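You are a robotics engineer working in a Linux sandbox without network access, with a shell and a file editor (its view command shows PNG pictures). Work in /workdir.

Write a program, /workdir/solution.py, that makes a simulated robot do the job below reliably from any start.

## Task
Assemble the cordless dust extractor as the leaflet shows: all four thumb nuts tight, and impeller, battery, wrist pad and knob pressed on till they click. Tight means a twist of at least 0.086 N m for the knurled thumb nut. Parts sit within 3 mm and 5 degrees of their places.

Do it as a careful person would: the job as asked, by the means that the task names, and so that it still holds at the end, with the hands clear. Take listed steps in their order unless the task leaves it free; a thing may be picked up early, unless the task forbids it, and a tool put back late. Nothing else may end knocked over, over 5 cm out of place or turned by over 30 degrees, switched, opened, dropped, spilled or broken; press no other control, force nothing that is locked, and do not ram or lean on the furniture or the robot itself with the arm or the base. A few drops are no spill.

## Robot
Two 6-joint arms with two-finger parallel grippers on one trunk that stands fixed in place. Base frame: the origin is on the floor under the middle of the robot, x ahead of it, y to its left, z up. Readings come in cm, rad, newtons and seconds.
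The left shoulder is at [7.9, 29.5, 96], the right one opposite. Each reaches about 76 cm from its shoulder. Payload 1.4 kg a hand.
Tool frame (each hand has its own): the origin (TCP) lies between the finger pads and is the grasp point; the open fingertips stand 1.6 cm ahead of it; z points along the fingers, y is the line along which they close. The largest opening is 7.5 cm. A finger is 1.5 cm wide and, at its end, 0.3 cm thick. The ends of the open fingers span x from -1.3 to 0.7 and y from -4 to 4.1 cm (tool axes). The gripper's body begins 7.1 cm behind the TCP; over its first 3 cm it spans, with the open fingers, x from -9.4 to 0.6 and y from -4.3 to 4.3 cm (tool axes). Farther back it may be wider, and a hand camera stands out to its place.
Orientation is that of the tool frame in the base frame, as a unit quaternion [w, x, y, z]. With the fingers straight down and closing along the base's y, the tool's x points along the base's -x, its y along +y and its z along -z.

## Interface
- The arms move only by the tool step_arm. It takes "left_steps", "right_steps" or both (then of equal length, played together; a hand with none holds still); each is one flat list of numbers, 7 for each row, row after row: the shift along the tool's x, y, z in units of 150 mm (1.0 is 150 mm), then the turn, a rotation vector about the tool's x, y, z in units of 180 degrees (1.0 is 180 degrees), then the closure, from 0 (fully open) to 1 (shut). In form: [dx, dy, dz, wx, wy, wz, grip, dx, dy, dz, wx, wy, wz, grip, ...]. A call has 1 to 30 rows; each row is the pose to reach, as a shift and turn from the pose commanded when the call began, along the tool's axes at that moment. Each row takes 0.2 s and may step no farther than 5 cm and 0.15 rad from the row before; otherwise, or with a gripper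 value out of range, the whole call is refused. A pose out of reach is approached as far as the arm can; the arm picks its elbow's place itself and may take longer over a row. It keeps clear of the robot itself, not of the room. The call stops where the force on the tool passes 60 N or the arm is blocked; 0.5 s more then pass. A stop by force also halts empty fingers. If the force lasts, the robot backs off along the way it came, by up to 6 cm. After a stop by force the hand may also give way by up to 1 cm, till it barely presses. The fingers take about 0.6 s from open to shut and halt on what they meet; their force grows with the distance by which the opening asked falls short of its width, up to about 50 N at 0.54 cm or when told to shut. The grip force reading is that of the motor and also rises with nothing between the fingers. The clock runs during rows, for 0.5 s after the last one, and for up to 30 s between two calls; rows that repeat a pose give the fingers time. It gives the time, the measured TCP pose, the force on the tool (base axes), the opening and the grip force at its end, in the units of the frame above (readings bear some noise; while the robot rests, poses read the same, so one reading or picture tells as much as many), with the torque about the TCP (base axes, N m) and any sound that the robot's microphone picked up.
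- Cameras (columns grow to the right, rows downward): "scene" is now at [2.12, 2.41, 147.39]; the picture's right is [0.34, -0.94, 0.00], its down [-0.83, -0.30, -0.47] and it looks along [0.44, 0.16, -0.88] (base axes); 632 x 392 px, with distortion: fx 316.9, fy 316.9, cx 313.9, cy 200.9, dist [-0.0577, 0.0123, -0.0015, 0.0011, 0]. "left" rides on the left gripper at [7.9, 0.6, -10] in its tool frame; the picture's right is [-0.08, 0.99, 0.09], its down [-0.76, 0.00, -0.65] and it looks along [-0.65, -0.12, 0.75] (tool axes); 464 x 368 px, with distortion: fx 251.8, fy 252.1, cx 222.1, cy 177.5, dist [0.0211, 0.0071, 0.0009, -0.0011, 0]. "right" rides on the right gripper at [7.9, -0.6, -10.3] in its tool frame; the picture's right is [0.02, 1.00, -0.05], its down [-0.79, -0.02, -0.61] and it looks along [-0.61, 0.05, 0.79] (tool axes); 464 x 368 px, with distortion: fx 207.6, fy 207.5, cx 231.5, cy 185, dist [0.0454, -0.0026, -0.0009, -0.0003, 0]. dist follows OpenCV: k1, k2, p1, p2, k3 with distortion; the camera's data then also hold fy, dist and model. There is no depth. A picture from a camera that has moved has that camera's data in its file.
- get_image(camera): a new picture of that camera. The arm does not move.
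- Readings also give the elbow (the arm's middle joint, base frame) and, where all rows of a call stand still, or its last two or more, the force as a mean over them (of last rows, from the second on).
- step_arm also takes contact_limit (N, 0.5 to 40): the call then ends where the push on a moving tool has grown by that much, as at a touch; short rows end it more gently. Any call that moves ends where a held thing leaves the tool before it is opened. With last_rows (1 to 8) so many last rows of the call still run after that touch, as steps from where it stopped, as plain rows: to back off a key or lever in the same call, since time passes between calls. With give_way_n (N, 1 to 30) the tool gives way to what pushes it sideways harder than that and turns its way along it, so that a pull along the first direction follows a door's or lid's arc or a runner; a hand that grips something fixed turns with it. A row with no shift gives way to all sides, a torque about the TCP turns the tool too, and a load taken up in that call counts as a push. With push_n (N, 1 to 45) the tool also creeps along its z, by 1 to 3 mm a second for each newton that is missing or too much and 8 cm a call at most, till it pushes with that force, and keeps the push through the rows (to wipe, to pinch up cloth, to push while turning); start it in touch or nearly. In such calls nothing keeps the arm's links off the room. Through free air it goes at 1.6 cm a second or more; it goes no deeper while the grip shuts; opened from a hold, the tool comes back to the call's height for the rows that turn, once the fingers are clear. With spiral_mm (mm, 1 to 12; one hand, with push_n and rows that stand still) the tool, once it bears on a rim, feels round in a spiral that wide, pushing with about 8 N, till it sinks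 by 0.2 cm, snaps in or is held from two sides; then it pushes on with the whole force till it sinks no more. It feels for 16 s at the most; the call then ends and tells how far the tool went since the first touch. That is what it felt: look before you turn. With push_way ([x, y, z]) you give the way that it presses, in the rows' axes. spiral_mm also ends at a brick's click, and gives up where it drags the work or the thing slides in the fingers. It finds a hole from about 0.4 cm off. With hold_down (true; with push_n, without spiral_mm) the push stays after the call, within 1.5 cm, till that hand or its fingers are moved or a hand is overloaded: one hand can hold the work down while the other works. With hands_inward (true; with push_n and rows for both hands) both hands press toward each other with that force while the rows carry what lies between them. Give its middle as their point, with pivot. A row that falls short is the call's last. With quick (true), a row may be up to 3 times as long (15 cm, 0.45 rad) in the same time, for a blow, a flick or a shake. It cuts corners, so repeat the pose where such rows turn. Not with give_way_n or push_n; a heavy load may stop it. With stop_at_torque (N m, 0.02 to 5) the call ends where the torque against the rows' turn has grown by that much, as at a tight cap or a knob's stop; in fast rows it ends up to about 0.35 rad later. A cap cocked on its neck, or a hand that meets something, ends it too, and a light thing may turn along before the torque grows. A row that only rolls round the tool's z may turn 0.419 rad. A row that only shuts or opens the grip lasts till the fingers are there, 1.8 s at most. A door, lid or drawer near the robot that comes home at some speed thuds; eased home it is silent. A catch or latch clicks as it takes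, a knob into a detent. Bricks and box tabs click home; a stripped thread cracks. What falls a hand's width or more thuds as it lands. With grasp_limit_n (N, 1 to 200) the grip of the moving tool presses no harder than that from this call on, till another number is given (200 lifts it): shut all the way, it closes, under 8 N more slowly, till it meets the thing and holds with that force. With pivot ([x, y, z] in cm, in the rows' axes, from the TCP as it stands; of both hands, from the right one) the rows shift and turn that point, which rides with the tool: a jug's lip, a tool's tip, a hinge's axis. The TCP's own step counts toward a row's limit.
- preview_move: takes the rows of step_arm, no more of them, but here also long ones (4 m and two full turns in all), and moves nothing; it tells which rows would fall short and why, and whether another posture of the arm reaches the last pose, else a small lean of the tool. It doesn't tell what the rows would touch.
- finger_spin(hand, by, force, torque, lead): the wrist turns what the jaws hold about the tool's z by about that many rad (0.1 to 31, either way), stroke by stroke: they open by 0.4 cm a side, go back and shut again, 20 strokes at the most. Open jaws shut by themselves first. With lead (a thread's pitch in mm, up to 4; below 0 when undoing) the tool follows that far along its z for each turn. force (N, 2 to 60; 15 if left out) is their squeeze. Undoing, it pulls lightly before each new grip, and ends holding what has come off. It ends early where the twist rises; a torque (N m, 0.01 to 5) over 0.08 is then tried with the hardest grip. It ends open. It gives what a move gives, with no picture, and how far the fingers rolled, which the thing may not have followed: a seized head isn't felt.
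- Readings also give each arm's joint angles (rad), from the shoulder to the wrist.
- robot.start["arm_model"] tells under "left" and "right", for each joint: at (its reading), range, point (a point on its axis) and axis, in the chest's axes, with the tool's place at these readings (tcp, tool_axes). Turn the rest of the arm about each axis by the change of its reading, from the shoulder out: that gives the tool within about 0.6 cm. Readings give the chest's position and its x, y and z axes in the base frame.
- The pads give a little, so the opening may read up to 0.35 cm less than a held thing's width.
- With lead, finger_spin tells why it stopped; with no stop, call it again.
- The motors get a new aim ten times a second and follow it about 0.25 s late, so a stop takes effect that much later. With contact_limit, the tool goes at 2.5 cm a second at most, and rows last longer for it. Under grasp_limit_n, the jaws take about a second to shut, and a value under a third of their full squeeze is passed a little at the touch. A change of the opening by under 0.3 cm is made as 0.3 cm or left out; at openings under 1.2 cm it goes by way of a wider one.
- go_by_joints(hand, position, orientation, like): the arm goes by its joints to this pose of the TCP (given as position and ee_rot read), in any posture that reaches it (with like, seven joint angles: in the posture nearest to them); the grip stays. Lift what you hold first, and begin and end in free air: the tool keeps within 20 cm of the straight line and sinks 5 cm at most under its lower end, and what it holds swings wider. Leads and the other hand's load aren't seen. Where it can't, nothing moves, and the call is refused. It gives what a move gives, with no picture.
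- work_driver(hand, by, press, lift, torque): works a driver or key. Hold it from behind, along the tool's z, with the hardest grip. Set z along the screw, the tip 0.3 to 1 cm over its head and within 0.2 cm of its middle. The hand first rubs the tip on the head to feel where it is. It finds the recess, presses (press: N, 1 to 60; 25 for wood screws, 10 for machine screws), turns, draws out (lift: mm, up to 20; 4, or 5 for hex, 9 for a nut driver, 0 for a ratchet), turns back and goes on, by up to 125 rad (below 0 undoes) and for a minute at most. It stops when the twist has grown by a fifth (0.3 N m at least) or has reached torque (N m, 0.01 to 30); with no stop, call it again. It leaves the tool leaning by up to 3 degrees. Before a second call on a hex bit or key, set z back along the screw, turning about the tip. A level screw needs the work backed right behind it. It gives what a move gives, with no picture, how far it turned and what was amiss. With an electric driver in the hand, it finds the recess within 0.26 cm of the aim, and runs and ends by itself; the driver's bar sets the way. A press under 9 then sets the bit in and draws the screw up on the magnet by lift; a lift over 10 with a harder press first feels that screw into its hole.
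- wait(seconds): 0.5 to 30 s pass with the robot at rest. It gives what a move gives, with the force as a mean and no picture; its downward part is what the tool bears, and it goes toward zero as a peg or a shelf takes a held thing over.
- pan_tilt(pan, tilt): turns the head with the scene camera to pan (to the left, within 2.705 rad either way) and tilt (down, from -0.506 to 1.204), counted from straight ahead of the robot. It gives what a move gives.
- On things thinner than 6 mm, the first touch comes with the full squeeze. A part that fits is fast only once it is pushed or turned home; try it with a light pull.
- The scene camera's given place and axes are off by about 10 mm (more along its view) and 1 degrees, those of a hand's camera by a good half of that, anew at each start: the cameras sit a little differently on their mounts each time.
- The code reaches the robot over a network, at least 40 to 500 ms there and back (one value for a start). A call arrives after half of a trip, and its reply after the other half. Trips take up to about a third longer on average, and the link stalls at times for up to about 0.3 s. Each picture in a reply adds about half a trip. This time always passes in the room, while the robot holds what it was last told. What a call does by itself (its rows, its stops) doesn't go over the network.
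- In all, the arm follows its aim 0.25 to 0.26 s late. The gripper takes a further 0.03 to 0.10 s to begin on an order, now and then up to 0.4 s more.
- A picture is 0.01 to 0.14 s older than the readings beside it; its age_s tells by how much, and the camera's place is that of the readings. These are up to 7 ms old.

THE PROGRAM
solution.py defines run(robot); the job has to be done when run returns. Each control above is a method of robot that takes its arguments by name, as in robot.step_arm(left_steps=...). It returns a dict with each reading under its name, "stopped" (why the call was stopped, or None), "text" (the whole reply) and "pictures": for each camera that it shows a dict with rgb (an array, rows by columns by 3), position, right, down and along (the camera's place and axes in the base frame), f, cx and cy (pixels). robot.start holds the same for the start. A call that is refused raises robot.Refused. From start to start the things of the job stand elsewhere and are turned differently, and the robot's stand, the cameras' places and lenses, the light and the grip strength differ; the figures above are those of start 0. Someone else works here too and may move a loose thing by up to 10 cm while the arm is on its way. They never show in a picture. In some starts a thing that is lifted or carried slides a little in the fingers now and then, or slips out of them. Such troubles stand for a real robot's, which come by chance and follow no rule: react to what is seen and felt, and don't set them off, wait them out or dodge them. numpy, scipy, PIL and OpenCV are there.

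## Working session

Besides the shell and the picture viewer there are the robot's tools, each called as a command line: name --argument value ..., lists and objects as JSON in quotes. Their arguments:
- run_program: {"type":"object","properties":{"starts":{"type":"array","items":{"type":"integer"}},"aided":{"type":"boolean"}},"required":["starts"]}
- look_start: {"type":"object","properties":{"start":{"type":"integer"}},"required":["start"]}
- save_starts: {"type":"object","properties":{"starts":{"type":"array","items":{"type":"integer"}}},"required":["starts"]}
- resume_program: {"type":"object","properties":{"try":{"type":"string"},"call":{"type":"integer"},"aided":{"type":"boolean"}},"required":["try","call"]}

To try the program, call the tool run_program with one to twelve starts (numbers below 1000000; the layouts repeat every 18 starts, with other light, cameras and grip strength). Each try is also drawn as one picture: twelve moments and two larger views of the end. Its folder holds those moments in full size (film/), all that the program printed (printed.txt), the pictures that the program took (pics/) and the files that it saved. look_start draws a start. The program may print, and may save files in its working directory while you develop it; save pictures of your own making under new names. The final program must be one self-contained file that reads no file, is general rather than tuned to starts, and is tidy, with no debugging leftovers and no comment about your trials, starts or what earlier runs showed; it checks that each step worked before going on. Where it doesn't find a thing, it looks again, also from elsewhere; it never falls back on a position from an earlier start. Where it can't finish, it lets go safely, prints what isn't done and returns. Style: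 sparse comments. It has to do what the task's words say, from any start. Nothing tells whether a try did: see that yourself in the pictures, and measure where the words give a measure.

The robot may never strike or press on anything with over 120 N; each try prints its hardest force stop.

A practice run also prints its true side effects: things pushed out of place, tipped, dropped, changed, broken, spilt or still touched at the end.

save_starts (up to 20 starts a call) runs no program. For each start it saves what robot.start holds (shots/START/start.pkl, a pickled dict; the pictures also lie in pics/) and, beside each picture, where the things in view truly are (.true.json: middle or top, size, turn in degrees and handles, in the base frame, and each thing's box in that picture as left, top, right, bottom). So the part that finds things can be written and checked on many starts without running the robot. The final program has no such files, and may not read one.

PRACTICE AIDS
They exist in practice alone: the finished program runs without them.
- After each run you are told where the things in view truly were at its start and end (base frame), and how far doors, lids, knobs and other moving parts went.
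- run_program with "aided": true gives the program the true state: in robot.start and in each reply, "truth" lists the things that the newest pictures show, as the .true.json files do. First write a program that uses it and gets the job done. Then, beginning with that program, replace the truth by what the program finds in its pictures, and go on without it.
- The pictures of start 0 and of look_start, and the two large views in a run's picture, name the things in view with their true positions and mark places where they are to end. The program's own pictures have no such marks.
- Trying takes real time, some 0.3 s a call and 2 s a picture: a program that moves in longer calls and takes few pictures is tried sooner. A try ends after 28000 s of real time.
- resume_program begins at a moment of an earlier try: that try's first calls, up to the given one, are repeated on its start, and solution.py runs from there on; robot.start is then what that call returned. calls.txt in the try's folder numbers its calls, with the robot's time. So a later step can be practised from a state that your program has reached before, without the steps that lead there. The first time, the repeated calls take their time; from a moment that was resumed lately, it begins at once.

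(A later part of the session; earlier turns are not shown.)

```bash
cd /workdir && cat src/i_job.py src/z_main.py
```

```text
# ---------------------------------------------------------------- the job

@dataclasses.dataclass
class Step:
    """A part comes down from rise above its seat, meets its guide at entry, and is in it once lower than inside.
    It is lined up by the fitted things of the kinds in base. plug is 1 for a square part that goes into
    its guide, and -1 for one that goes over it."""
    kind: Kind
    seat: np.ndarray
    rise: float
    entry: float
    inside: float
    base: tuple = FIRM
    clicks: bool = False
    plug: int = 0


STEPS = [*(Step(DAMPER, shift(*at, PLATE), 5.5, 4.05, 3.6) for at in STUDS),
         Step(FRAME, shift(*FAN, 2.9), 4.5, 3.05, 2.55),
         Step(IMPELLER, shift(*FAN, 3.4), 3.5, 1.95, 1.4, (FRAME,), clicks=True),
         *(Step(NUT, shift(*STUDS[k], 5.8), 2.0, 0.15, 0.3, (*FIRM, FRAME)) for k in (0, 3, 1, 2)),
         Step(BATTERY, shift(*BAY, DECK), 3.0, 1.1, 1.3, clicks=True, plug=1),
         Step(PAD, shift(*BAY, DECK), 3.6, 1.1, 0.6, clicks=True, plug=-1),
         Step(KNOB, shift(*SHAFT, 1.6), 2.8, 1.0, 0.65, clicks=True),
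         Step(HOOD, shift(*FAN, DECK), 6.5, 0.5, 0.2, plug=-1),
         Step(FILTER, shift(*FAN, 7.4), 4.2, 2.4, 1.9, plug=1),
         Step(GRILLE, shift(*FAN, 9.3), 2.5, 0.5, 0.15, plug=1)]
PECKS = 0.1 * np.array([(0, 0), (0, 0), (1, 0), (-1, 0), (0, 1), (0, -1), (2, 0), (-2, 0)])
CORNERS = (-1, 1), (1, 1), (-1, -1), (1, -1)
EASY = 9
NUT_TURNS, NUT_OPENING, TIGHT = 6.4, 3.2, 0.14


class Job(Hands):
    def get_ready(self):
        for arm in self.arms:
            arm.follow(arm.sweep(arm.q, arm.cal.joints(self.rest(arm.side))))
        for pan in (0, 0.25, -0.25):
            with contextlib.suppress(Trouble):
                view = self.overview(pan)
                self.find([view], CHASSIS)
            if self.things:
                break
        else:
            raise Trouble("the chassis is not in sight")
        self.chassis = self.things[0]
        self.chassis.T, self.chassis.seat = slide_to(flat(self.chassis.T), self.level, view.T[:3, 3]), np.eye(4)
        for kind in (IMPELLER, FRAME, PAD, HOOD, FILTER, GRILLE, BATTERY):
            self.find([view], kind)
        views = []
        for arm in self.arms[::-1]:
            arm.cal.x[:3] = self.arms[1].cal.x[:3]
            views += self.calibrate(arm)
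            DEV["tag"] = "survey"  #dev
            slants = [(0, -20, 0), (0, -35, 0), (0, 0, 0), (0, 15, 0), (60, -20, 0), (-60, -20, 0), (0, 30, 0), (0, 50, 0)]
            views += filter(None, (self.peer(arm, apply(self.board.T, [-10, y * arm.side, 1]), 24, slants, 1.6) for y in (4, 20, 36)))
        self.find_small(views, [DAMPER, NUT, KNOB])

    def take_stock(self):
        """Checks from the head that the large things are still where they were."""
        view = self.overview()
        whole = self.assembly((*FIRM, FRAME, IMPELLER))[1]
        for thing in [self.chassis] + [t for t in self.things if t.seat is None and t.grip is None and not t.kind.small]:
            kind = dataclasses.replace(CHASSIS, shape=whole) if thing is self.chassis else thing.kind
            known = self.things
            self.things = [t for t in known if t is not thing and (t.seat is None or thing is not self.chassis)]
            fit = Fit(view, kind.shape, thing.T, spread(0.5, 0.05, 0.3, 3), self.in_the_way(view, thing.middle), (3, 2, 2))
            say("  stock", kind.name, fit.share, fit.count, showgap(gap(fit.T, thing.T)))  #dev
            if fit.share < 0.65:
                fit = self.find_large(view, kind, thing.T[:3, 3] + lattice((-6, 6, 2), (-6, 6, 2), (0, 0, 1)))
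            self.things = known
            if fit and (norm(gap(fit.T, thing.T)[:2]) > 0.5 or abs(gap(fit.T, thing.T)[5]) > 3 * DEG):
                thing.T = fit.T
        self.move_chassis(pose(rot_z(yaw_of(self.chassis.T)), (*self.chassis.T[:2, 3], self.level)))

    def recover(self):
        """After trouble: gets the hand clear and empty, and looks at how things now lie."""
        arm = self.active
        if arm:
            self.spoiled.append(arm.bound_for)
            arm.relax()
            if arm.held and not arm.held.fills(arm.width):
                self.lose(arm.held, arm.tool[:3, 3])
                arm.held = None
            if not arm.held:
                arm.grip(min(max(arm.width + 0.8, arm.opening), 7.5))
            if arm.tool[2, 3] < self.level + 14:
                arm.rise(5.5)
        self.take_stock()
        if arm and arm.held:
            self.put_aside(arm)

    def fetch(self, step):
        """Gives the arm once it holds the step's part as the seat needs it; None after a move that only prepares that."""
        kind = step.kind
        if self.missing(kind):
            self.seek(kind, self.last_seen.get(kind))
        if not self.loose(kind):
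            raise Trouble(f"no {kind.name} is to be seen")
        strays = [part for part in self.loose(kind) if (abs(apply(inv(self.chassis.T), part.middle)[:2]) < CHASSIS.size[:2]).all()]
        parts = sorted(strays or self.loose(kind), key=lambda part: (part.tries, part.kind.small and tilt_of(part.T) > 0.3))
        upright = [part for part in parts if not kind.small or tilt_of(part.T) < 0.3]
        puts = self.holds(parts[0], self.chassis.T @ step.seat, step.rise)
        if not puts:
            raise Trouble(f"the seat of the {kind.name} is out of reach")
        strain, arm, hold, tool, part = min(((*self.carry(self.holds(part, part.T, ways=puts), puts), part) for part in upright),
                                            key=lambda plan: plan[0] + 3 * plan[4].tries, default=[np.inf] * 5)
        say("plan", strain, min(p[0] for p in puts.values()))  #dev
        part = parts[0] if strain == np.inf else part
        part.tries += 1
        if strain < np.inf:
            if strain < EASY or not self.relay(part, puts, strain - 4):
                self.pick(arm, part, hold, tool)
                return arm
        elif part not in upright:
            self.stand_up(part)
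        elif not self.relay(part, puts) and not any(self.relay(thing, {}) for thing in self.hindrances(part)):
            raise Trouble(f"the {kind.name} cannot be got at")
        part.tries -= 1
        return None

    def insert(self, arm, step):
        """Brings the held part into its guide and down; gives its seat, turned to suit."""
        part = arm.held
        seat = step.seat @ self.turned_to_suit(arm, self.chassis.T @ step.seat, step.rise)
        self.travel(arm, shift(z=step.rise) @ self.chassis.T @ seat @ inv(part.grip))

        def sight(slant):
            view = self.look(arm)
            self.sight_held(view, part)
            self.sight_base(view, step.base)
            return shift(z=step.entry) @ self.chassis.T @ seat @ slant @ inv(part.grip)

        def depth():
            return arm.height(self.chassis.T @ seat @ inv(part.grip), part.grip[:3, 3])

        for attempt, offset in enumerate(PECKS):
            if step.plug and attempt % 3:
                self.slide_in(arm, step, seat, sight, CORNERS[attempt % 4])
            else:
                aside = rot_z(yaw_of(inv(part.grip) @ pose(FINGERS_DOWN))) @ (*offset * (not step.plug), 0)
                goal = self.line_up(arm, functools.partial(sight, shift(*aside)), part.grip[:3, 3], 0.05)
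                arm.dip(goal, part.grip[:3, 3], 2)
                if step.entry < 1:
                    arm.dip(shift(z=-min(step.entry + 0.05, 0.45)) @ goal, part.grip[:3, 3], 3)
                else:
                    arm.lower(shift(z=-1) @ goal, part.grip[:3, 3])
            say("PECK", attempt, "height", depth(), showgap(gap(inv(self.chassis.T) @ arm.tool @ part.grip, seat)), dev_where(self, arm, seat))  #dev
            if depth() < step.inside + 0.02 * attempt or self.clicked and step.clicks:
                if step.entry > 1.2:
                    arm.lower(self.chassis.T @ seat @ inv(part.grip), part.grip[:3, 3])
                return seat
            arm.undip(1.7)
        raise Trouble(f"the {part.kind.name} does not go into its place")

    def slide_in(self, arm, step, seat, sight, corner):
        """Dips one corner of a square part beside its guide, slides it up against the guide, and levels the part."""
        part = arm.held
        aside = -0.2 * step.plug * np.r_[corner, 0]
        tilt = pose(rot(0.2 * np.cross(UP, np.r_[np.divide(corner, part.kind.size[:2]), 0])))
        goal = self.line_up(arm, functools.partial(sight, shift(*aside + 0.2 * UP) @ tilt), part.grip[:3, 3], 0.06)
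        point, push = part.grip[:3, 3], (self.chassis.T @ seat)[:3, :3] @ unit(-aside)
        arm.dip(shift(z=-0.2) @ goal, point, 2)
        for T, force in ((shift(*-aside / 2 - 0.1 * UP) @ tilt, 3), (shift(z=-0.3), 2), (shift(z=-min(step.entry, 1)), 0)):
            say("  slide", showgap(gap(inv(self.chassis.T @ seat) @ arm.tool @ part.grip, shift(z=step.entry))), aside)  #dev
            tool = shift(z=step.entry) @ self.chassis.T @ seat @ T @ inv(part.grip)
            arm.follow(arm.line(tool, 0.25), extra=arm.bearing(force * push - (3 - force / 2) * UP, point))

    def press(self, arm, point, forces, lowest):
        """Bears down ever harder till something clicks or the tool point sinks too far."""
        aim = arm.aim
        for force in forces:
            if self.clicked or apply(arm.tool, point)[2] < lowest - 0.02 * force - 0.9 * (force > 20):
                break
            arm.ease(aim + arm.bearing(-force * UP, point))
            say("  press", force, apply(arm.tool, point)[2] - lowest, arm.reply[arm.hand + "_wrist_force"], (self.look(arm), [true_rel(k, s.seat) for s in STEPS for k in [s.kind.name] if k in DEV["tag"]])[1] if DEV["truth"] and force > 20 else "")  #dev
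        arm.relax()

    def press_with_tips(self, part):
        takes = self.holds(part, part.T)
        _, arm, _, tool = self.carry(takes, takes)
        if arm is None:
            raise Trouble(f"the {part.kind.name} cannot be got at")
        tool = shift(z=part.kind.size[2] - part.kind.floor) @ tool
        say("TIPS", arm.hand, np.arccos(-tool[2, 2]) / DEG)  #dev

        def sight():
            self.sight_base(self.look(arm))
            return shift(z=1) @ part.T @ tool

        self.travel(arm, shift(z=3) @ part.T @ tool, 0.7 if part.kind.small else 0.3)
        self.line_up(arm, sight, TIPS, 0.1)
        arm.lower(part.T @ tool, TIPS)
        self.press(arm, TIPS, range(10, 53, 7), apply(part.T @ tool, TIPS)[2] - 0.6)
        arm.rise(3.5)
        if not self.clicked:
            raise Trouble(f"the {part.kind.name} did not click")

    def seen_in_seat(self, part, view):
        kind = part.kind
        prior = spread(0.5, 0.02, 0.3, 0.1) if kind.small else spread(0.5, 0.05, 2, 4)
        with contextlib.suppress(Trouble):
            self.sight_base(view)
        others = self.in_the_way(view, part.middle, part)
        fit = search(view, kind.shape, [part.T], prior, others, 10, 2, (4, 3, 2))
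        if fit and not kind.small:
            fit = refine(view, kind.shape, fit, prior, others, part.T)
        say("CONFIRM", view.n, kind.name, fit and (round(float(fit.share), 2), int(fit.count), round(float(off_line(part.middle, fit.eye, Thing(kind, fit.T).middle)), 2), round(float(norm(gap(fit.T, part.T)[3:5]) / DEG), 1)), true_rel(kind.name, part.seat)); dev_fit(view, kind, fit)  #dev
        return bool(fit and fit.share > 0.55 and fit.count > 25 and norm(gap(fit.T, part.T)[3:5]) < 3 * DEG
                    and off_line(part.middle, fit.eye, Thing(kind, fit.T).middle) < 0.28)

    def sits(self, part, arm=None):
        """Checks by eye that a part sits in its seat, first with the arm that let go of it; else counts it as loose or lost."""
        views = [self.look(arm)] if arm else []
        if views and self.seen_in_seat(part, views[0]):
            return True
        more = self.glance(part.middle)
        if any(self.seen_in_seat(part, view) for view in more):
            return True
        fit = None if part.kind.small else max(filter(None, (self.askew(part, view) for view in views + more)), key=merit, default=None)
        say("  askew", fit and (fit.share, fit.count, showgap(gap(fit.T, part.T))))  #dev
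        if fit and fit.share > 0.7 and fit.count > 60:
            part.seat, part.T, part.eye = None, fit.T, fit.eye
        else:
            self.lose(part, part.middle)
        return False

    def askew(self, part, view):
        """The best fit of a large part that lies tilted or too high on its seat."""
        shape, prior, others = part.kind.shape, spread(1.5, 1, 10, 10), self.in_the_way(view, part.middle, part)
        guesses = [nudge(part.T, np.r_[0, 0, lift, x, y, 0]) for lift, x, y in lattice((0.5, 2.5, 3), (-0.2, 0.2, 3), (-0.2, 0.2, 3))]
        fit = search(view, shape, guesses, prior, others, 25, 6)
        return fit and refine(view, shape, fit, prior, others)

    def fit(self, arm, step):
        part = arm.held
        DEV["tag"] = "put " + part.kind.name  #dev
        seat = self.insert(arm, step)
        if step.clicks and not self.clicked:
            arm.play([arm.aim] * 3, 0, grasp_limit_n=200.0)
            self.press(arm, part.grip[:3, 3], range(6, 37, 6), (self.chassis.T @ seat)[2, 3] - 0.3)
        if part.kind is NUT:
            self.start_nut(arm, (self.chassis.T @ seat)[:3, 3])
        self.release(arm, max(step.entry + 1, part.kind.headroom))
        part.seat, part.T = seat, self.chassis.T @ seat
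        return part

    def place(self, step):
        """Gives the step's part once it is in its seat. One that was lost over its seat may be in it already."""
        part = next((t for t in self.things if t.kind is step.kind and t.seat is not None
                     and norm(gap(t.seat, step.seat)[:2]) < 1), None)
        if not part and norm((self.last_seen.get(step.kind, np.inf) - (self.chassis.T @ step.seat)[:3, 3])[:2]) < 7:
            if self.missing(step.kind):
                self.things.append(Thing(step.kind, self.chassis.T @ step.seat, seat=step.seat))
                part = self.things[-1] if self.sits(self.things[-1]) else None
        if not part:
            arm = next(filter(None, (self.fetch(step) for _ in range(5))), None)
            if arm is None:
                raise Trouble(f"the {step.kind.name} cannot be brought to its place")
            part = self.fit(arm, step)
        try:
            if step.clicks and not self.clicked:
                self.press_with_tips(part)
        finally:
            seated = self.sits(part, self.active)
        if not seated:
            raise Trouble(f"the {step.kind.name} does not sit in its place")
        return part

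    def start_nut(self, arm, axis):
        """Gives the nut its first turn, in the grip that brought it."""
        boxes, path = self.obstacles(arm), []
        for angle in np.arange(1, 17) * 0.12:
            q = arm.cal.joints(shift(*axis) @ spin(-angle) @ shift(*-axis) @ arm.tool, 0.05)
            if q is None or self.clearance(arm, q, NUT_OPENING, boxes, True) < 0.2:
                break
            path.append(q)
        if path:
            arm.follow(path + path[-1:], extra=arm.bearing(-2 * UP, TIPS))
        arm.held.turned = 0.12 * len(path)
        say("  started", arm.held.turned, arm.twist)  #dev

    def stroke_plan(self, nut):
        """The arm and pitch that can turn a nut through the widest angle, and the yaws where a stroke begins and ends."""
        axis, plans = nut.T[:3, 3], []
        for arm, pitch in itertools.product(self.arms, PITCHES):
            boxes, yaws = self.obstacles(arm, nut), heading(arm.side, axis) + np.linspace(1.8, -1.8, 37)
            strains = [self.strain(arm, grip_pose(axis, yaw, pitch), NUT_OPENING, boxes, 2) for yaw in yaws]
            for first, last in itertools.combinations(range(len(yaws)), 2):
                if last - first <= 24:
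                    cost = np.mean(strains[first:last + 1]) + abs(pitch - 0.2) * 3 + 40 * max(pitch - 0.4, 0) + (arm is not self.active)
                    plans.append((cost + 120 / (last - first), arm, pitch, yaws[first], yaws[last]))
        cost, *plan = min(plans, key=lambda plan: plan[0])
        if cost == np.inf:
            raise Trouble("a thumb nut cannot be got at")
        return plan

    def tighten(self, nut):
        """Runs a nut down with a grip light enough to slip, then twists it with a firm one till it is tight."""
        arm, pitch, begin, end = self.stroke_plan(nut)
        nut.hold = NUT.holds[0]
        say("TIGHTEN", arm.hand, pitch / DEG, begin - end); DEV["tag"] = "tighten"  #dev

        def at(yaw):
            return grip_pose(nut.T[:3, 3], yaw, pitch)

        def swing(a, b, push=0.0, pace=0.125):
            n = int(abs(b - a) / pace) + 1
            path = [arm.cal.joints(at(a + (b - a) * k / n)) for k in (*range(1, n), n - 0.4, n - 0.1, n)]
            if any(q is None for q in path):
                raise Trouble("the nut has moved out of reach")
            arm.follow(path, extra=arm.bearing(-push * UP, TIPS))

        def sight():
            self.sight_base(self.look(arm), (*FIRM, FRAME))
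            return at(begin)

        def pinch(squeeze):
            arm.grip(0, squeeze)
            if not nut.fills(arm.width):
                raise Trouble("the fingers missed a thumb nut")

        def twist():
            """The twist read along a few short, firm strokes."""
            yaw, readings = begin, []
            pinch(40)
            while yaw > max(end + 0.1, begin - 0.7) and sum(r > nut.drag + TIGHT for r in readings) < 2:
                swing(yaw, yaw - 0.15, 8, 0.05)
                yaw -= 0.15
                readings.append(arm.twist)
                if arm.twist > nut.drag + 1.6 * TIGHT:
                    readings.append(arm.twist)
            arm.grip(NUT_OPENING)
            swing(yaw, begin)
            nut.turned += begin - yaw
            sight()
            say("  TWIST", nut.turned / 2 / np.pi, readings, true_rel("nut", nut.seat))  #dev
            return readings

        self.travel(arm, shift(z=2) @ at(begin), NUT_OPENING)
        arm.glide(sight(), pace=1.0)
        if nut.turned < 3:
            nut.drag = np.clip(np.median(twist()), 0.03, 0.15)
        due = NUT_TURNS * 2 * np.pi
        for count in itertools.count(1):
            if nut.turned > due:
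                if sum(r > nut.drag + TIGHT for r in twist()) >= 2:
                    nut.seat, nut.T = nut.seat @ shift(z=-0.4), nut.T @ shift(z=-0.4)
                    arm.rise(2.5)
                    return
                due = nut.turned + 2
            if nut.turned > 2 * NUT_TURNS * 2 * np.pi:
                nut.turned /= 2
                raise Trouble("a thumb nut does not come tight")
            pinch(12)
            swing(begin, end, 2)
            nut.turned += begin - end
            say("  stroke", nut.turned / 2 / np.pi, arm.twist, arm.width, showgap(gap(arm.tool, at(end))))  #dev
            if not nut.fills(arm.width):
                raise Trouble("the fingers slipped off a thumb nut")
            arm.grip(NUT_OPENING)
            swing(end, begin)
            if count % 3 == 0 or nut.turned > due - 5:
                sight()

    def persist(self, action, *args):
        """Tries an action again after each trouble, up to a limit."""
        for attempt in itertools.count():
            try:
                if attempt:
                    self.recover()
                return action(*args)
            except (Trouble, self.robot.Refused):
                say("TROUBLE", sys.exc_info()[1])  #dev
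                if attempt >= DEV.get("patience", 6): raise  #dev
                if attempt == 6:
                    raise

    def do(self, step):
        self.sounds.clear()
        self.spoiled.clear()
        if step.kind in (DAMPER, FRAME, NUT, BATTERY):
            self.persist(self.draw_near)
        part = self.persist(self.place, step)
        if step.kind is NUT and DEV.get("loose nuts"): return  #dev
        if step.kind is NUT:
            self.persist(self.tighten, part)

def run(robot):
    job, left = Job(robot), list(STEPS)
    try:
        job.get_ready()
        while left:
            job.do(left[0])
            left.pop(0)
    except (Trouble, robot.Refused) as trouble:
        print(f"Stopped: {trouble}. Not done: {', '.join(step.kind.name for step in left)}.")
        with contextlib.suppress(Trouble, robot.Refused):
            job.recover()
    with contextlib.suppress(Trouble, robot.Refused):
        job.park()
```

```bash
cd /workdir && cat src/h_hands.py
```

```text
# ---------------------------------------------------------------- picking up, moving and setting down

HANDY = np.array([34, 0])
FIRM = CHASSIS, PAD, KNOB, HOOD


def too_far(chassis):
    return max(apply(chassis, (*BAY, 0))[0] - 46, apply(chassis, (*FAN, 0))[0] - 45, 0)


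def burden(chassis):
    return too_far(chassis) + 25 * wrap(yaw_of(chassis) - np.pi / 2, np.pi) ** 2


class Hands(Eyes):
    def move_chassis(self, T):
        for thing in self.things:
            if thing.seat is not None:
                thing.T = T @ thing.seat

    def lose(self, thing, point):
        self.things.remove(thing)
        self.last_seen[thing.kind] = np.r_[point[:2], self.level + 0.6]

    def assembly(self, kinds):
        """The fitted things of these kinds, and their shape on the chassis."""
        group = [t for t in self.things if t.seat is not None and t.kind in kinds]
        return group, [solid.moved(t.seat) for t in group for solid in t.kind.shape]

    def sight_base(self, view, kinds=FIRM, slack=0.5):
        """Finds where the chassis stands, by the fitted things of these kinds."""
        level = pose(rot_z(yaw_of(self.chassis.T)), (*self.chassis.T[:2, 3], self.level))
        group, shape = self.assembly(kinds)
        others, prior = self.in_the_way(view, self.chassis.middle, *group), spread(slack, 0.05, 0.12, 3 * slack)
        fit = Fit(view, shape, self.chassis.T, prior, others, (6, 4, 2, 2), level)
        if fit.share < 0.75:
            guesses = [level @ spin(turn * DEG) for turn in (0, -5, 5)]
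            other = refine(view, shape, search(view, shape, guesses, prior, others) or fit, prior, others, level)
            fit = other if merit(other) > 1.15 * merit(fit) else fit
        say("  base", view.n, fit.share, fit.count, showgap(gap(fit.T, level))); dev_fit(view, CHASSIS, fit)  #dev
        if fit.share < (0.35 if norm(gap(fit.T, level)[:3]) < 0.4 else 0.55) or fit.count < 25:
            raise Trouble(f"the {kinds[0].name} is not where it was")
        self.move_chassis(fit.T)

    def sight_loose(self, view, thing):
        kind, others = thing.kind, self.in_the_way(view, thing.middle, thing)
        prior = spread(1, 0.03, 0.1, 5 if 0.3 < tilt_of(thing.T) < 2.8 else 0.1) if kind.small else spread(1, 0.4, 4, 6)
        fit = search(view, kind.shape, [thing.T], prior, others, 18, 2, (5, 3, 2))
        if fit and fit.share < 0.7 and not kind.small:
            guesses = [thing.T @ spin(turn * DEG) for turn in range(-14, 15, 7)]
            fit = max(fit, search(view, kind.shape, guesses, prior, others, 45, 5) or fit, key=merit)
        if fit and not kind.small:
            fit = refine(view, kind.shape, fit, prior, others)
        say("  loose", view.n, kind.name, fit and (round(float(fit.share), 2), int(fit.count), showgap(gap(fit.T, thing.T)))); dev_fit(view, kind, fit)  #dev
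        if not fit or fit.share < 0.55:
            self.lose(thing, thing.middle)
            raise Trouble(f"the {kind.name} is not where it was")
        if kind.small:
            thing.T = min(perched(kind, fit.T, fit.eye, packed(self.boxes(thing)), 0.2), default=fit.T,
                          key=lambda T: off_line(T[:3, 3], thing.eye, thing.T[:3, 3]) + 0.2 * abs(T[2, 3] - thing.T[2, 3]))
            return
        doubt, rest = min(((gap(T, fit.T) @ spread(9, 0.25, 1.3, 90) @ gap(T, fit.T), T)
                           for T in resting(kind, fit.T, fit.eye, self.board.T, 0.5)), key=lambda pair: pair[0])
        thing.T = Fit(view, kind.shape, rest, spread(1, 0.02, 0.3, 5), others, (4, 2, 2)).T if doubt < 9 else fit.T
        say("    rest", doubt, showgap(gap(thing.T, rest)))  #dev

    def sight_held(self, view, thing):
        """Finds how the thing sits in the fingers."""
        kind, T, others = thing.kind, view.tool @ thing.grip, [view.fingers]
        prior = spread(0.5, 0.01, 0.2, 0.1) if kind.small else spread(0.5, 0.04, 1, 2)
        fit = Fit(view, kind.shape, T, prior, others, (6, 4, 2, 2))
        if fit.share < (0.7 if kind.small else 0.85):
            prior = spread(0.5, 0.05, 6, 0.1) if kind.small else spread(0.5, 0.4, 5, 5)
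            guesses = [view.tool @ nudge(thing.grip, np.r_[0, 0, 0, 0, turn * DEG, 0]) for turn in (0, -8, 8)]
            other = max(fit, search(view, kind.shape, guesses, prior, others, 20) or fit, key=merit)
            other = other if kind.small else refine(view, kind.shape, other, prior, others, T)
            fit = other if other.share > fit.share + (0.15 if kind.small else 0.05) else fit
        say("  held", view.n, kind.name, fit.share, fit.count, showgap(gap(inv(view.tool) @ fit.T, thing.grip))); dev_fit(view, kind, fit)  #dev
        if fit.share < (0.28 if norm(gap(fit.T, T)[:3]) < 0.15 else 0.45):
            raise Trouble(f"the {kind.name} has shifted in the fingers")
        thing.T, thing.grip = fit.T, inv(view.tool) @ fit.T

    def line_up(self, arm, sight, point, tolerance):
        """Hovers so that a dip lands a tool point as at the pose that sight gives; gives that pose."""
        spare = 0.0
        for attempt in range(9):
            goal = sight()
            miss, height = arm.landing(goal, point)[0], arm.height(goal, point)
            askew = abs(miss[3:]).max() > (1.5 + 0.2 * attempt) * DEG
            say("  line_up", showgap(miss), "height", height, "elbow", arm.q[2])  #dev
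            if (0.25 if arm.held else -0.2) < height < 1.4 and norm(miss[:2]) < tolerance * (1.3 + 0.25 * attempt) and not askew:
                return goal
            spare += 0.2 * (height < 0.25)
            if not 0.25 < height < 1.4 or norm(miss[:2]) > 0.6 or askew:
                arm.hover(goal, point, spare)
            arm.trim(goal, point, tolerance)
        raise Trouble("the hand does not come to rest over its aim")

    def holds(self, thing, T, rise=None, ways=None, skip=None):
        """The least strain and its tool pose on a thing at T, by (arm, pitch, hold): to take it, or to put it there from rise."""
        kind, options = thing.kind, {}
        boxes = {arm: self.obstacles(arm, thing, skip) for arm in self.arms}
        if ways is None:
            ways = itertools.product(self.arms, PITCHES, [hold for hold in kind.holds if not hold.lift])
        for arm, pitch, hold in ways:
            least, outward = np.inf, (T[:3, 3] - shoulder(arm.side)) * [1, 1, 0] @ T[:3, :3]
            opening = hold.letting_go if rise else hold.opening
            for tool in sorted(kind.turns @ hold.pose(kind.floor, pitch), key=lambda tool: tool[:3, 0] @ outward):
                strain = self.strain(arm, T @ tool, opening, boxes[arm], rise or kind.headroom, limit=least)
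                if strain < least:
                    slant = (pitch / DEG - 10) ** 2 / 1200 + bool(rise) * max(abs(pitch / DEG - 5) - 25, 0) / 3
                    least, options[arm, pitch, hold] = strain, (strain + hold.cost + slant, tool)
        return options

    def any_holds(self, thing, skip=None):
        return self.holds(thing, thing.T, None, itertools.product(self.arms, PITCHES, thing.kind.holds), skip)

    @staticmethod
    def carry(takes, puts):
        """The easiest (strain, arm, hold, tool pose) that suits both ends of a carry."""
        return min(((takes[key][0] + puts[key][0], key[0], key[2], takes[key][1]) for key in takes if key in puts),
                   key=lambda plan: plan[0], default=(np.inf, None, None, None))

    def grasp(self, arm, thing, hold, tool, sight):
        """Shuts the fingers on a thing whose pose sight mends from a view; tool is their pose on it."""
        kind, thing.hold = thing.kind, hold
        say("PICK", kind.name, arm.hand, show(thing.T), "pitch", np.arccos(-(thing.T @ tool)[2, 2]) / DEG, hold.cost); DEV["tag"] = "pick " + kind.name  #dev
        self.travel(arm, above(thing.T @ tool, kind.headroom), hold.opening)

        def aim():
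            sight(self.look(arm))
            q = arm.cal.joints(thing.T @ tool)
            if q is None or self.clearance(arm, q, hold.opening, self.obstacles(arm, thing), True) < -0.1:
                raise Trouble(f"the {kind.name} needs another hold")
            return thing.T @ tool

        goal = self.line_up(arm, aim, TIPS, 0.05 + (0.04 if kind.small else 0.07) * hold.slack)
        grounded = not kind.floor + hold.lift
        arm.dip(goal, TIPS, 3 * grounded)
        say("  dipped", showgap(gap(arm.tool, goal)))  #dev
        landed = arm.tool
        if grounded:
            thing.T = slide_to(thing.T, thing.T[2, 3] + landed[2, 3] - goal[2, 3], (landed @ arm.cal.mount)[:3, 3])
        arm.grip(0, kind.squeeze)
        say("  gripped", arm.width, arm.reply[arm.hand + "_grasp_force"], showgap(gap(arm.tool, landed)))  #dev
        if not thing.fills(arm.width):
            raise Trouble(f"the fingers missed the {kind.name}")
        thing.grip = inv(landed) @ thing.T
        thing.grip[1, 3] -= (thing.grip @ tool)[1, 3]

    def pick(self, arm, thing, hold, tool):
        self.grasp(arm, thing, hold, tool, lambda view: self.sight_loose(view, thing))
        arm.held = thing
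        arm.rise(thing.kind.headroom)

    @staticmethod
    def release(arm, rise):
        thing = arm.held
        thing.T = arm.tool @ thing.grip
        arm.grip(thing.hold.letting_go)
        arm.held = thing.grip = None
        arm.rise(rise)

    def turned_to_suit(self, arm, T, rise):
        """Of the poses that are alike to T for the held thing, the turn that is easiest on the arm."""
        thing, boxes = arm.held, self.obstacles(arm)
        strains = [self.strain(arm, T @ turn @ inv(thing.grip), thing.hold.letting_go, boxes, rise, 0.4) for turn in thing.kind.turns]
        if min(strains) == np.inf:
            raise Trouble(f"the {thing.kind.name} cannot be put there as it is held")
        return thing.kind.turns[np.argmin(strains)]

    def set_down(self, arm, goal):
        """Lands the tool at goal and lets go."""
        rise = arm.held.kind.headroom
        say("SET DOWN", arm.held.kind.name, show(goal @ arm.held.grip)); DEV["tag"] = "set down"  #dev
        self.travel(arm, shift(z=rise) @ goal)
        arm.glide(shift(z=0.8) @ goal, pace=1.0)
        arm.dip(goal, TIPS, 3)
        self.release(arm, rise)

    def spots(self, thing):
        """Free places on the board for a thing, from the robot's front outward."""
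        kind = thing.kind
        radius = norm(np.subtract(kind.size[:2], kind.size[3])) + kind.size[3]
        points = apply(self.board.T, lattice((-12, 11, 24), (-36, 36, 73), (BOARD.size[2], BOARD.size[2], 1)))
        lane = shift(x=-too_far(self.chassis.T)) @ self.chassis.T, CHASSIS.size
        room = box_distances(packed([*self.boxes(thing)[2:], lane]), points + 0.2 * UP).min(0) - radius
        spots = []
        for point in sorted(points[room > (1.8 if kind.small else 0.8)], key=lambda p: norm(p[:2] - HANDY)):
            if len(spots) < 10 and all(norm(point - spot) > 5.5 for spot in spots):
                spots.append(point)
        return spots

    def put_aside(self, arm):
        thing = arm.held
        for spot, yaw in itertools.product(sorted(self.spots(thing), key=lambda p: norm(p - thing.middle)), (0, 1, 2)):
            with contextlib.suppress(Trouble):
                T = pose(rot_z(yaw_of(thing.T) + yaw), spot)
                goal = T @ self.turned_to_suit(arm, T, thing.kind.headroom) @ inv(thing.grip)
                break
        else:
            raise Trouble(f"there is no free place for the {thing.kind.name}")
        self.set_down(arm, goal)

    def relay(self, thing, puts, limit=np.inf):
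        """Moves a thing to a free place, if it can be to one from which it can be taken as one of puts asks.
        Does nothing, and gives False, unless the strain of that is under limit."""
        kind, takes, plans = thing.kind, self.any_holds(thing), []
        takes = dict(sorted(takes.items(), key=lambda item: item[1][0])[:12])
        for spot, yaw in itertools.product(self.spots(thing) if takes else (), np.arange(0, 360 / kind.fold, 30) * DEG):
            T = pose(rot_z(yaw), spot)
            strain, *plan = self.carry(takes, self.holds(thing, T, ways=takes))
            if strain < np.inf:
                otherwise = 80 + norm(spot[:2] - HANDY) if norm(spot - thing.middle) > 8 else np.inf
                onward = min(self.carry(self.holds(thing, T, ways=puts), puts)[0], otherwise)
                plans += [(strain / 2 + onward, *plan, T)] * bool(onward < limit)
        if plans:
            _, arm, hold, tool, T = min(plans, key=lambda plan: plan[0])
            self.pick(arm, thing, hold, tool)
            self.set_down(arm, T @ self.turned_to_suit(arm, T, kind.headroom) @ inv(thing.grip))
        return bool(plans)

    def hindrances(self, thing):
        """The loose neighbours that keep the fingers from a thing."""
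        near = [t for t in self.things if t is not thing and t.seat is None and norm(t.middle - thing.middle) < 18]
        return (t for t in near if self.any_holds(thing, t))

    def stand_up(self, thing):
        """Rights a small part: the fingers take it leaning one way and set it down leaning the other.
        One that lies too awkwardly for that is first moved out."""
        kind, tilt = thing.kind, tilt_of(thing.T)
        foot, top = foot_of(kind, thing.T), np.arctan2(thing.T[1, 2], thing.T[0, 2])
        yaws = np.arange(24) * np.pi / 12
        # Each way of facing the part, with how far its top is then tipped forward.
        facings = [(yaw, s * np.pi) for yaw in yaws[::2] for s in (1, -1)] if tilt > 3 else [(top, tilt), (top + np.pi, -tilt)]
        facings += [(yaw, -lean) for yaw, lean in facings if kind is DAMPER]
        anyhow = [dataclasses.replace(hold, width=1.15 * hold.width, give=0.7) for hold in kind.holds if hold.lift]
        spots, boxes = [tuple(spot) for spot in self.spots(thing)], {arm: self.obstacles(arm, thing) for arm in self.arms}

        def at(hold, point, yaw, pitch):
            return pose(rot_z(yaw), point) @ hold.pose(0, pitch)

        @functools.cache
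        def strain(arm, hold, *where):
            return self.strain(arm, at(hold, *where), hold.opening, boxes[arm], kind.headroom) + hold.cost

        def plans(holds, ways):
            for arm, hold, (facing, lean), before, after in itertools.product(self.arms, holds, ways, PITCHES, PITCHES):
                left, first = lean + before - after, strain(arm, hold, tuple(foot), facing, before)
                upright = abs(left) < 21 * DEG
                if first == np.inf or not upright and abs(abs(left) - np.pi / 2) > 21 * DEG:
                    continue
                for spot, yaw in itertools.product(spots, yaws[::2]):
                    cost = first + strain(arm, hold, spot, yaw, after) + 6 * abs(wrap(left, np.pi / 2)) + abs(before) + abs(after)
                    if cost < np.inf and not upright:
                        cost += 20 + strain(arm, kind.holds[1], spot, yaw, -np.sign(left) * PITCHES[-1] * (holds is not anyhow))
                    if cost < np.inf:
                        yield cost, arm, hold, (foot, facing, before), (spot, yaw, after)

        found = list(plans(kind.holds[1:4:2], facings)) or list(plans(anyhow, [(yaw, np.pi / 2) for yaw in yaws]))
        if not found:
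            raise Trouble(f"the tipped {kind.name} cannot be got at")
        cost, arm, hold, source, target = min(found, key=lambda plan: plan[0])
        say("STAND UP", cost, tilt / DEG, np.array([*source[1:], *target[1:]]) / DEG)  #dev
        self.pick(arm, thing, hold, inv(thing.T) @ at(hold, *source))
        self.set_down(arm, at(hold, *target))
        self.lose(thing, thing.middle)

    def pulls(self, handles, skip=None):
        """Each short, free pull of the chassis: how much it helps, the handle, and the way."""
        rim = oblong(*CHASSIS.size[:2], 0.5, corner=CHASSIS.size[3])
        rim = np.vstack([rim, lattice((-6.7, 6.7, 2), (-8, 8, 17), (0.5, 0.5, 1)), lattice((-5, 5, 11), (-9.2, 9.2, 2), (0.5, 0.5, 1))])
        boxes = packed(self.boxes(skip, *(t for t in self.things if t.seat is not None))[2:])
        needed = np.minimum(box_distances(boxes, apply(self.chassis.T, rim)).min(1) - 0.2, np.where(boxes[1][:, 0] > 0.3, 2, 0.5))

        def overhang(T):
            return max(0.5, (abs(apply(inv(self.board.T) @ T, rim)[:, :2]) - BOARD.size[:2]).max())

        yield 0, None, None
        for handle, bearing in itertools.product(handles, np.arange(-45, 46, 15) * DEG):
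            T, way = flat(self.chassis.T), rot_z(bearing) @ [-1, 0, 0]
            for length in range(1, 7):
                point = apply(T, (*handle.seat[:2, 3], 0))
                lever = point - T[:3, 3]
                T = shift(*point + way) @ spin(np.cross(lever, way)[2] / (80 + lever @ lever)) @ shift(*-point) @ T
                if overhang(T) > overhang(self.chassis.T) or (box_distances(boxes, apply(T, rim)).min(1) < np.maximum(needed, 0.3)).any():
                    break
                yield burden(self.chassis.T) - burden(T) - 0.1 * length, handle, way * length

    def best_pull(self, handles, skip=None):
        return max(self.pulls(handles, skip), key=lambda pull: pull[0])

    def drag(self, handle, way):
        """Pulls the chassis by a handle, bit by bit, as long as that helps; False if the handle cannot be got at."""
        def sight(view):
            self.sight_base(view, (*FIRM, FRAME), 1.5)
            handle.T = self.chassis.T @ handle.seat

        handle.T = self.chassis.T @ handle.seat
        takes, start = self.holds(handle, handle.T), self.chassis.T
        self.move_chassis(shift(*way) @ start)
        _, arm, hold, tool = self.carry(takes, self.holds(handle, self.chassis.T @ handle.seat, ways=takes))
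        self.move_chassis(start)
        if arm is None:
            return False
        self.grasp(arm, handle, hold, tool, sight)
        first, handle.grip = arm.tool, None
        for _ in range(7):
            gain, _, way = self.best_pull([handle])
            if gain < 0.7:
                break
            before = arm.tool
            T = shift(*(gap(before, first)[:3] + unit(way) * min(norm(way), 2.5))[:2]) @ first
            if arm.cal.joints(T, 0.1) is None:
                break
            arm.follow(arm.line(T, 0.4), extra=arm.bearing(3 * unit(way), TIPS))
            self.move_chassis(shift(*gap(arm.tool, before)[:2]) @ self.chassis.T)
            sight(self.look(arm))
            say("DRAG", handle.seat[:2, 3], way, show(self.chassis.T), showgap(gap(arm.tool, T)))  #dev
        arm.relax()
        arm.grip(hold.opening)
        arm.rise(handle.kind.headroom)
        sight(self.look(arm))
        return True

    def draw_near(self):
        """Slides the chassis toward the robot, by a stud or the impeller's hub, as far as that helps and the way is free."""
        handles = self.assembly([IMPELLER])[0] or [Thing(STUD, None, seat=shift(*at)) for at in STUDS]
        for _ in range(4):
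            gain, handle, way = self.best_pull(handles)
            if gain > 2.5:
                if not self.drag(handle, way):
                    return
                continue
            blocking = [t for t in self.things if t.seat is None and too_far(self.chassis.T) > 4.5 and self.best_pull(handles, t)[0] > 3]
            if not blocking or handles[0].kind is STUD or not self.relay(blocking[0], {}):
                return
```

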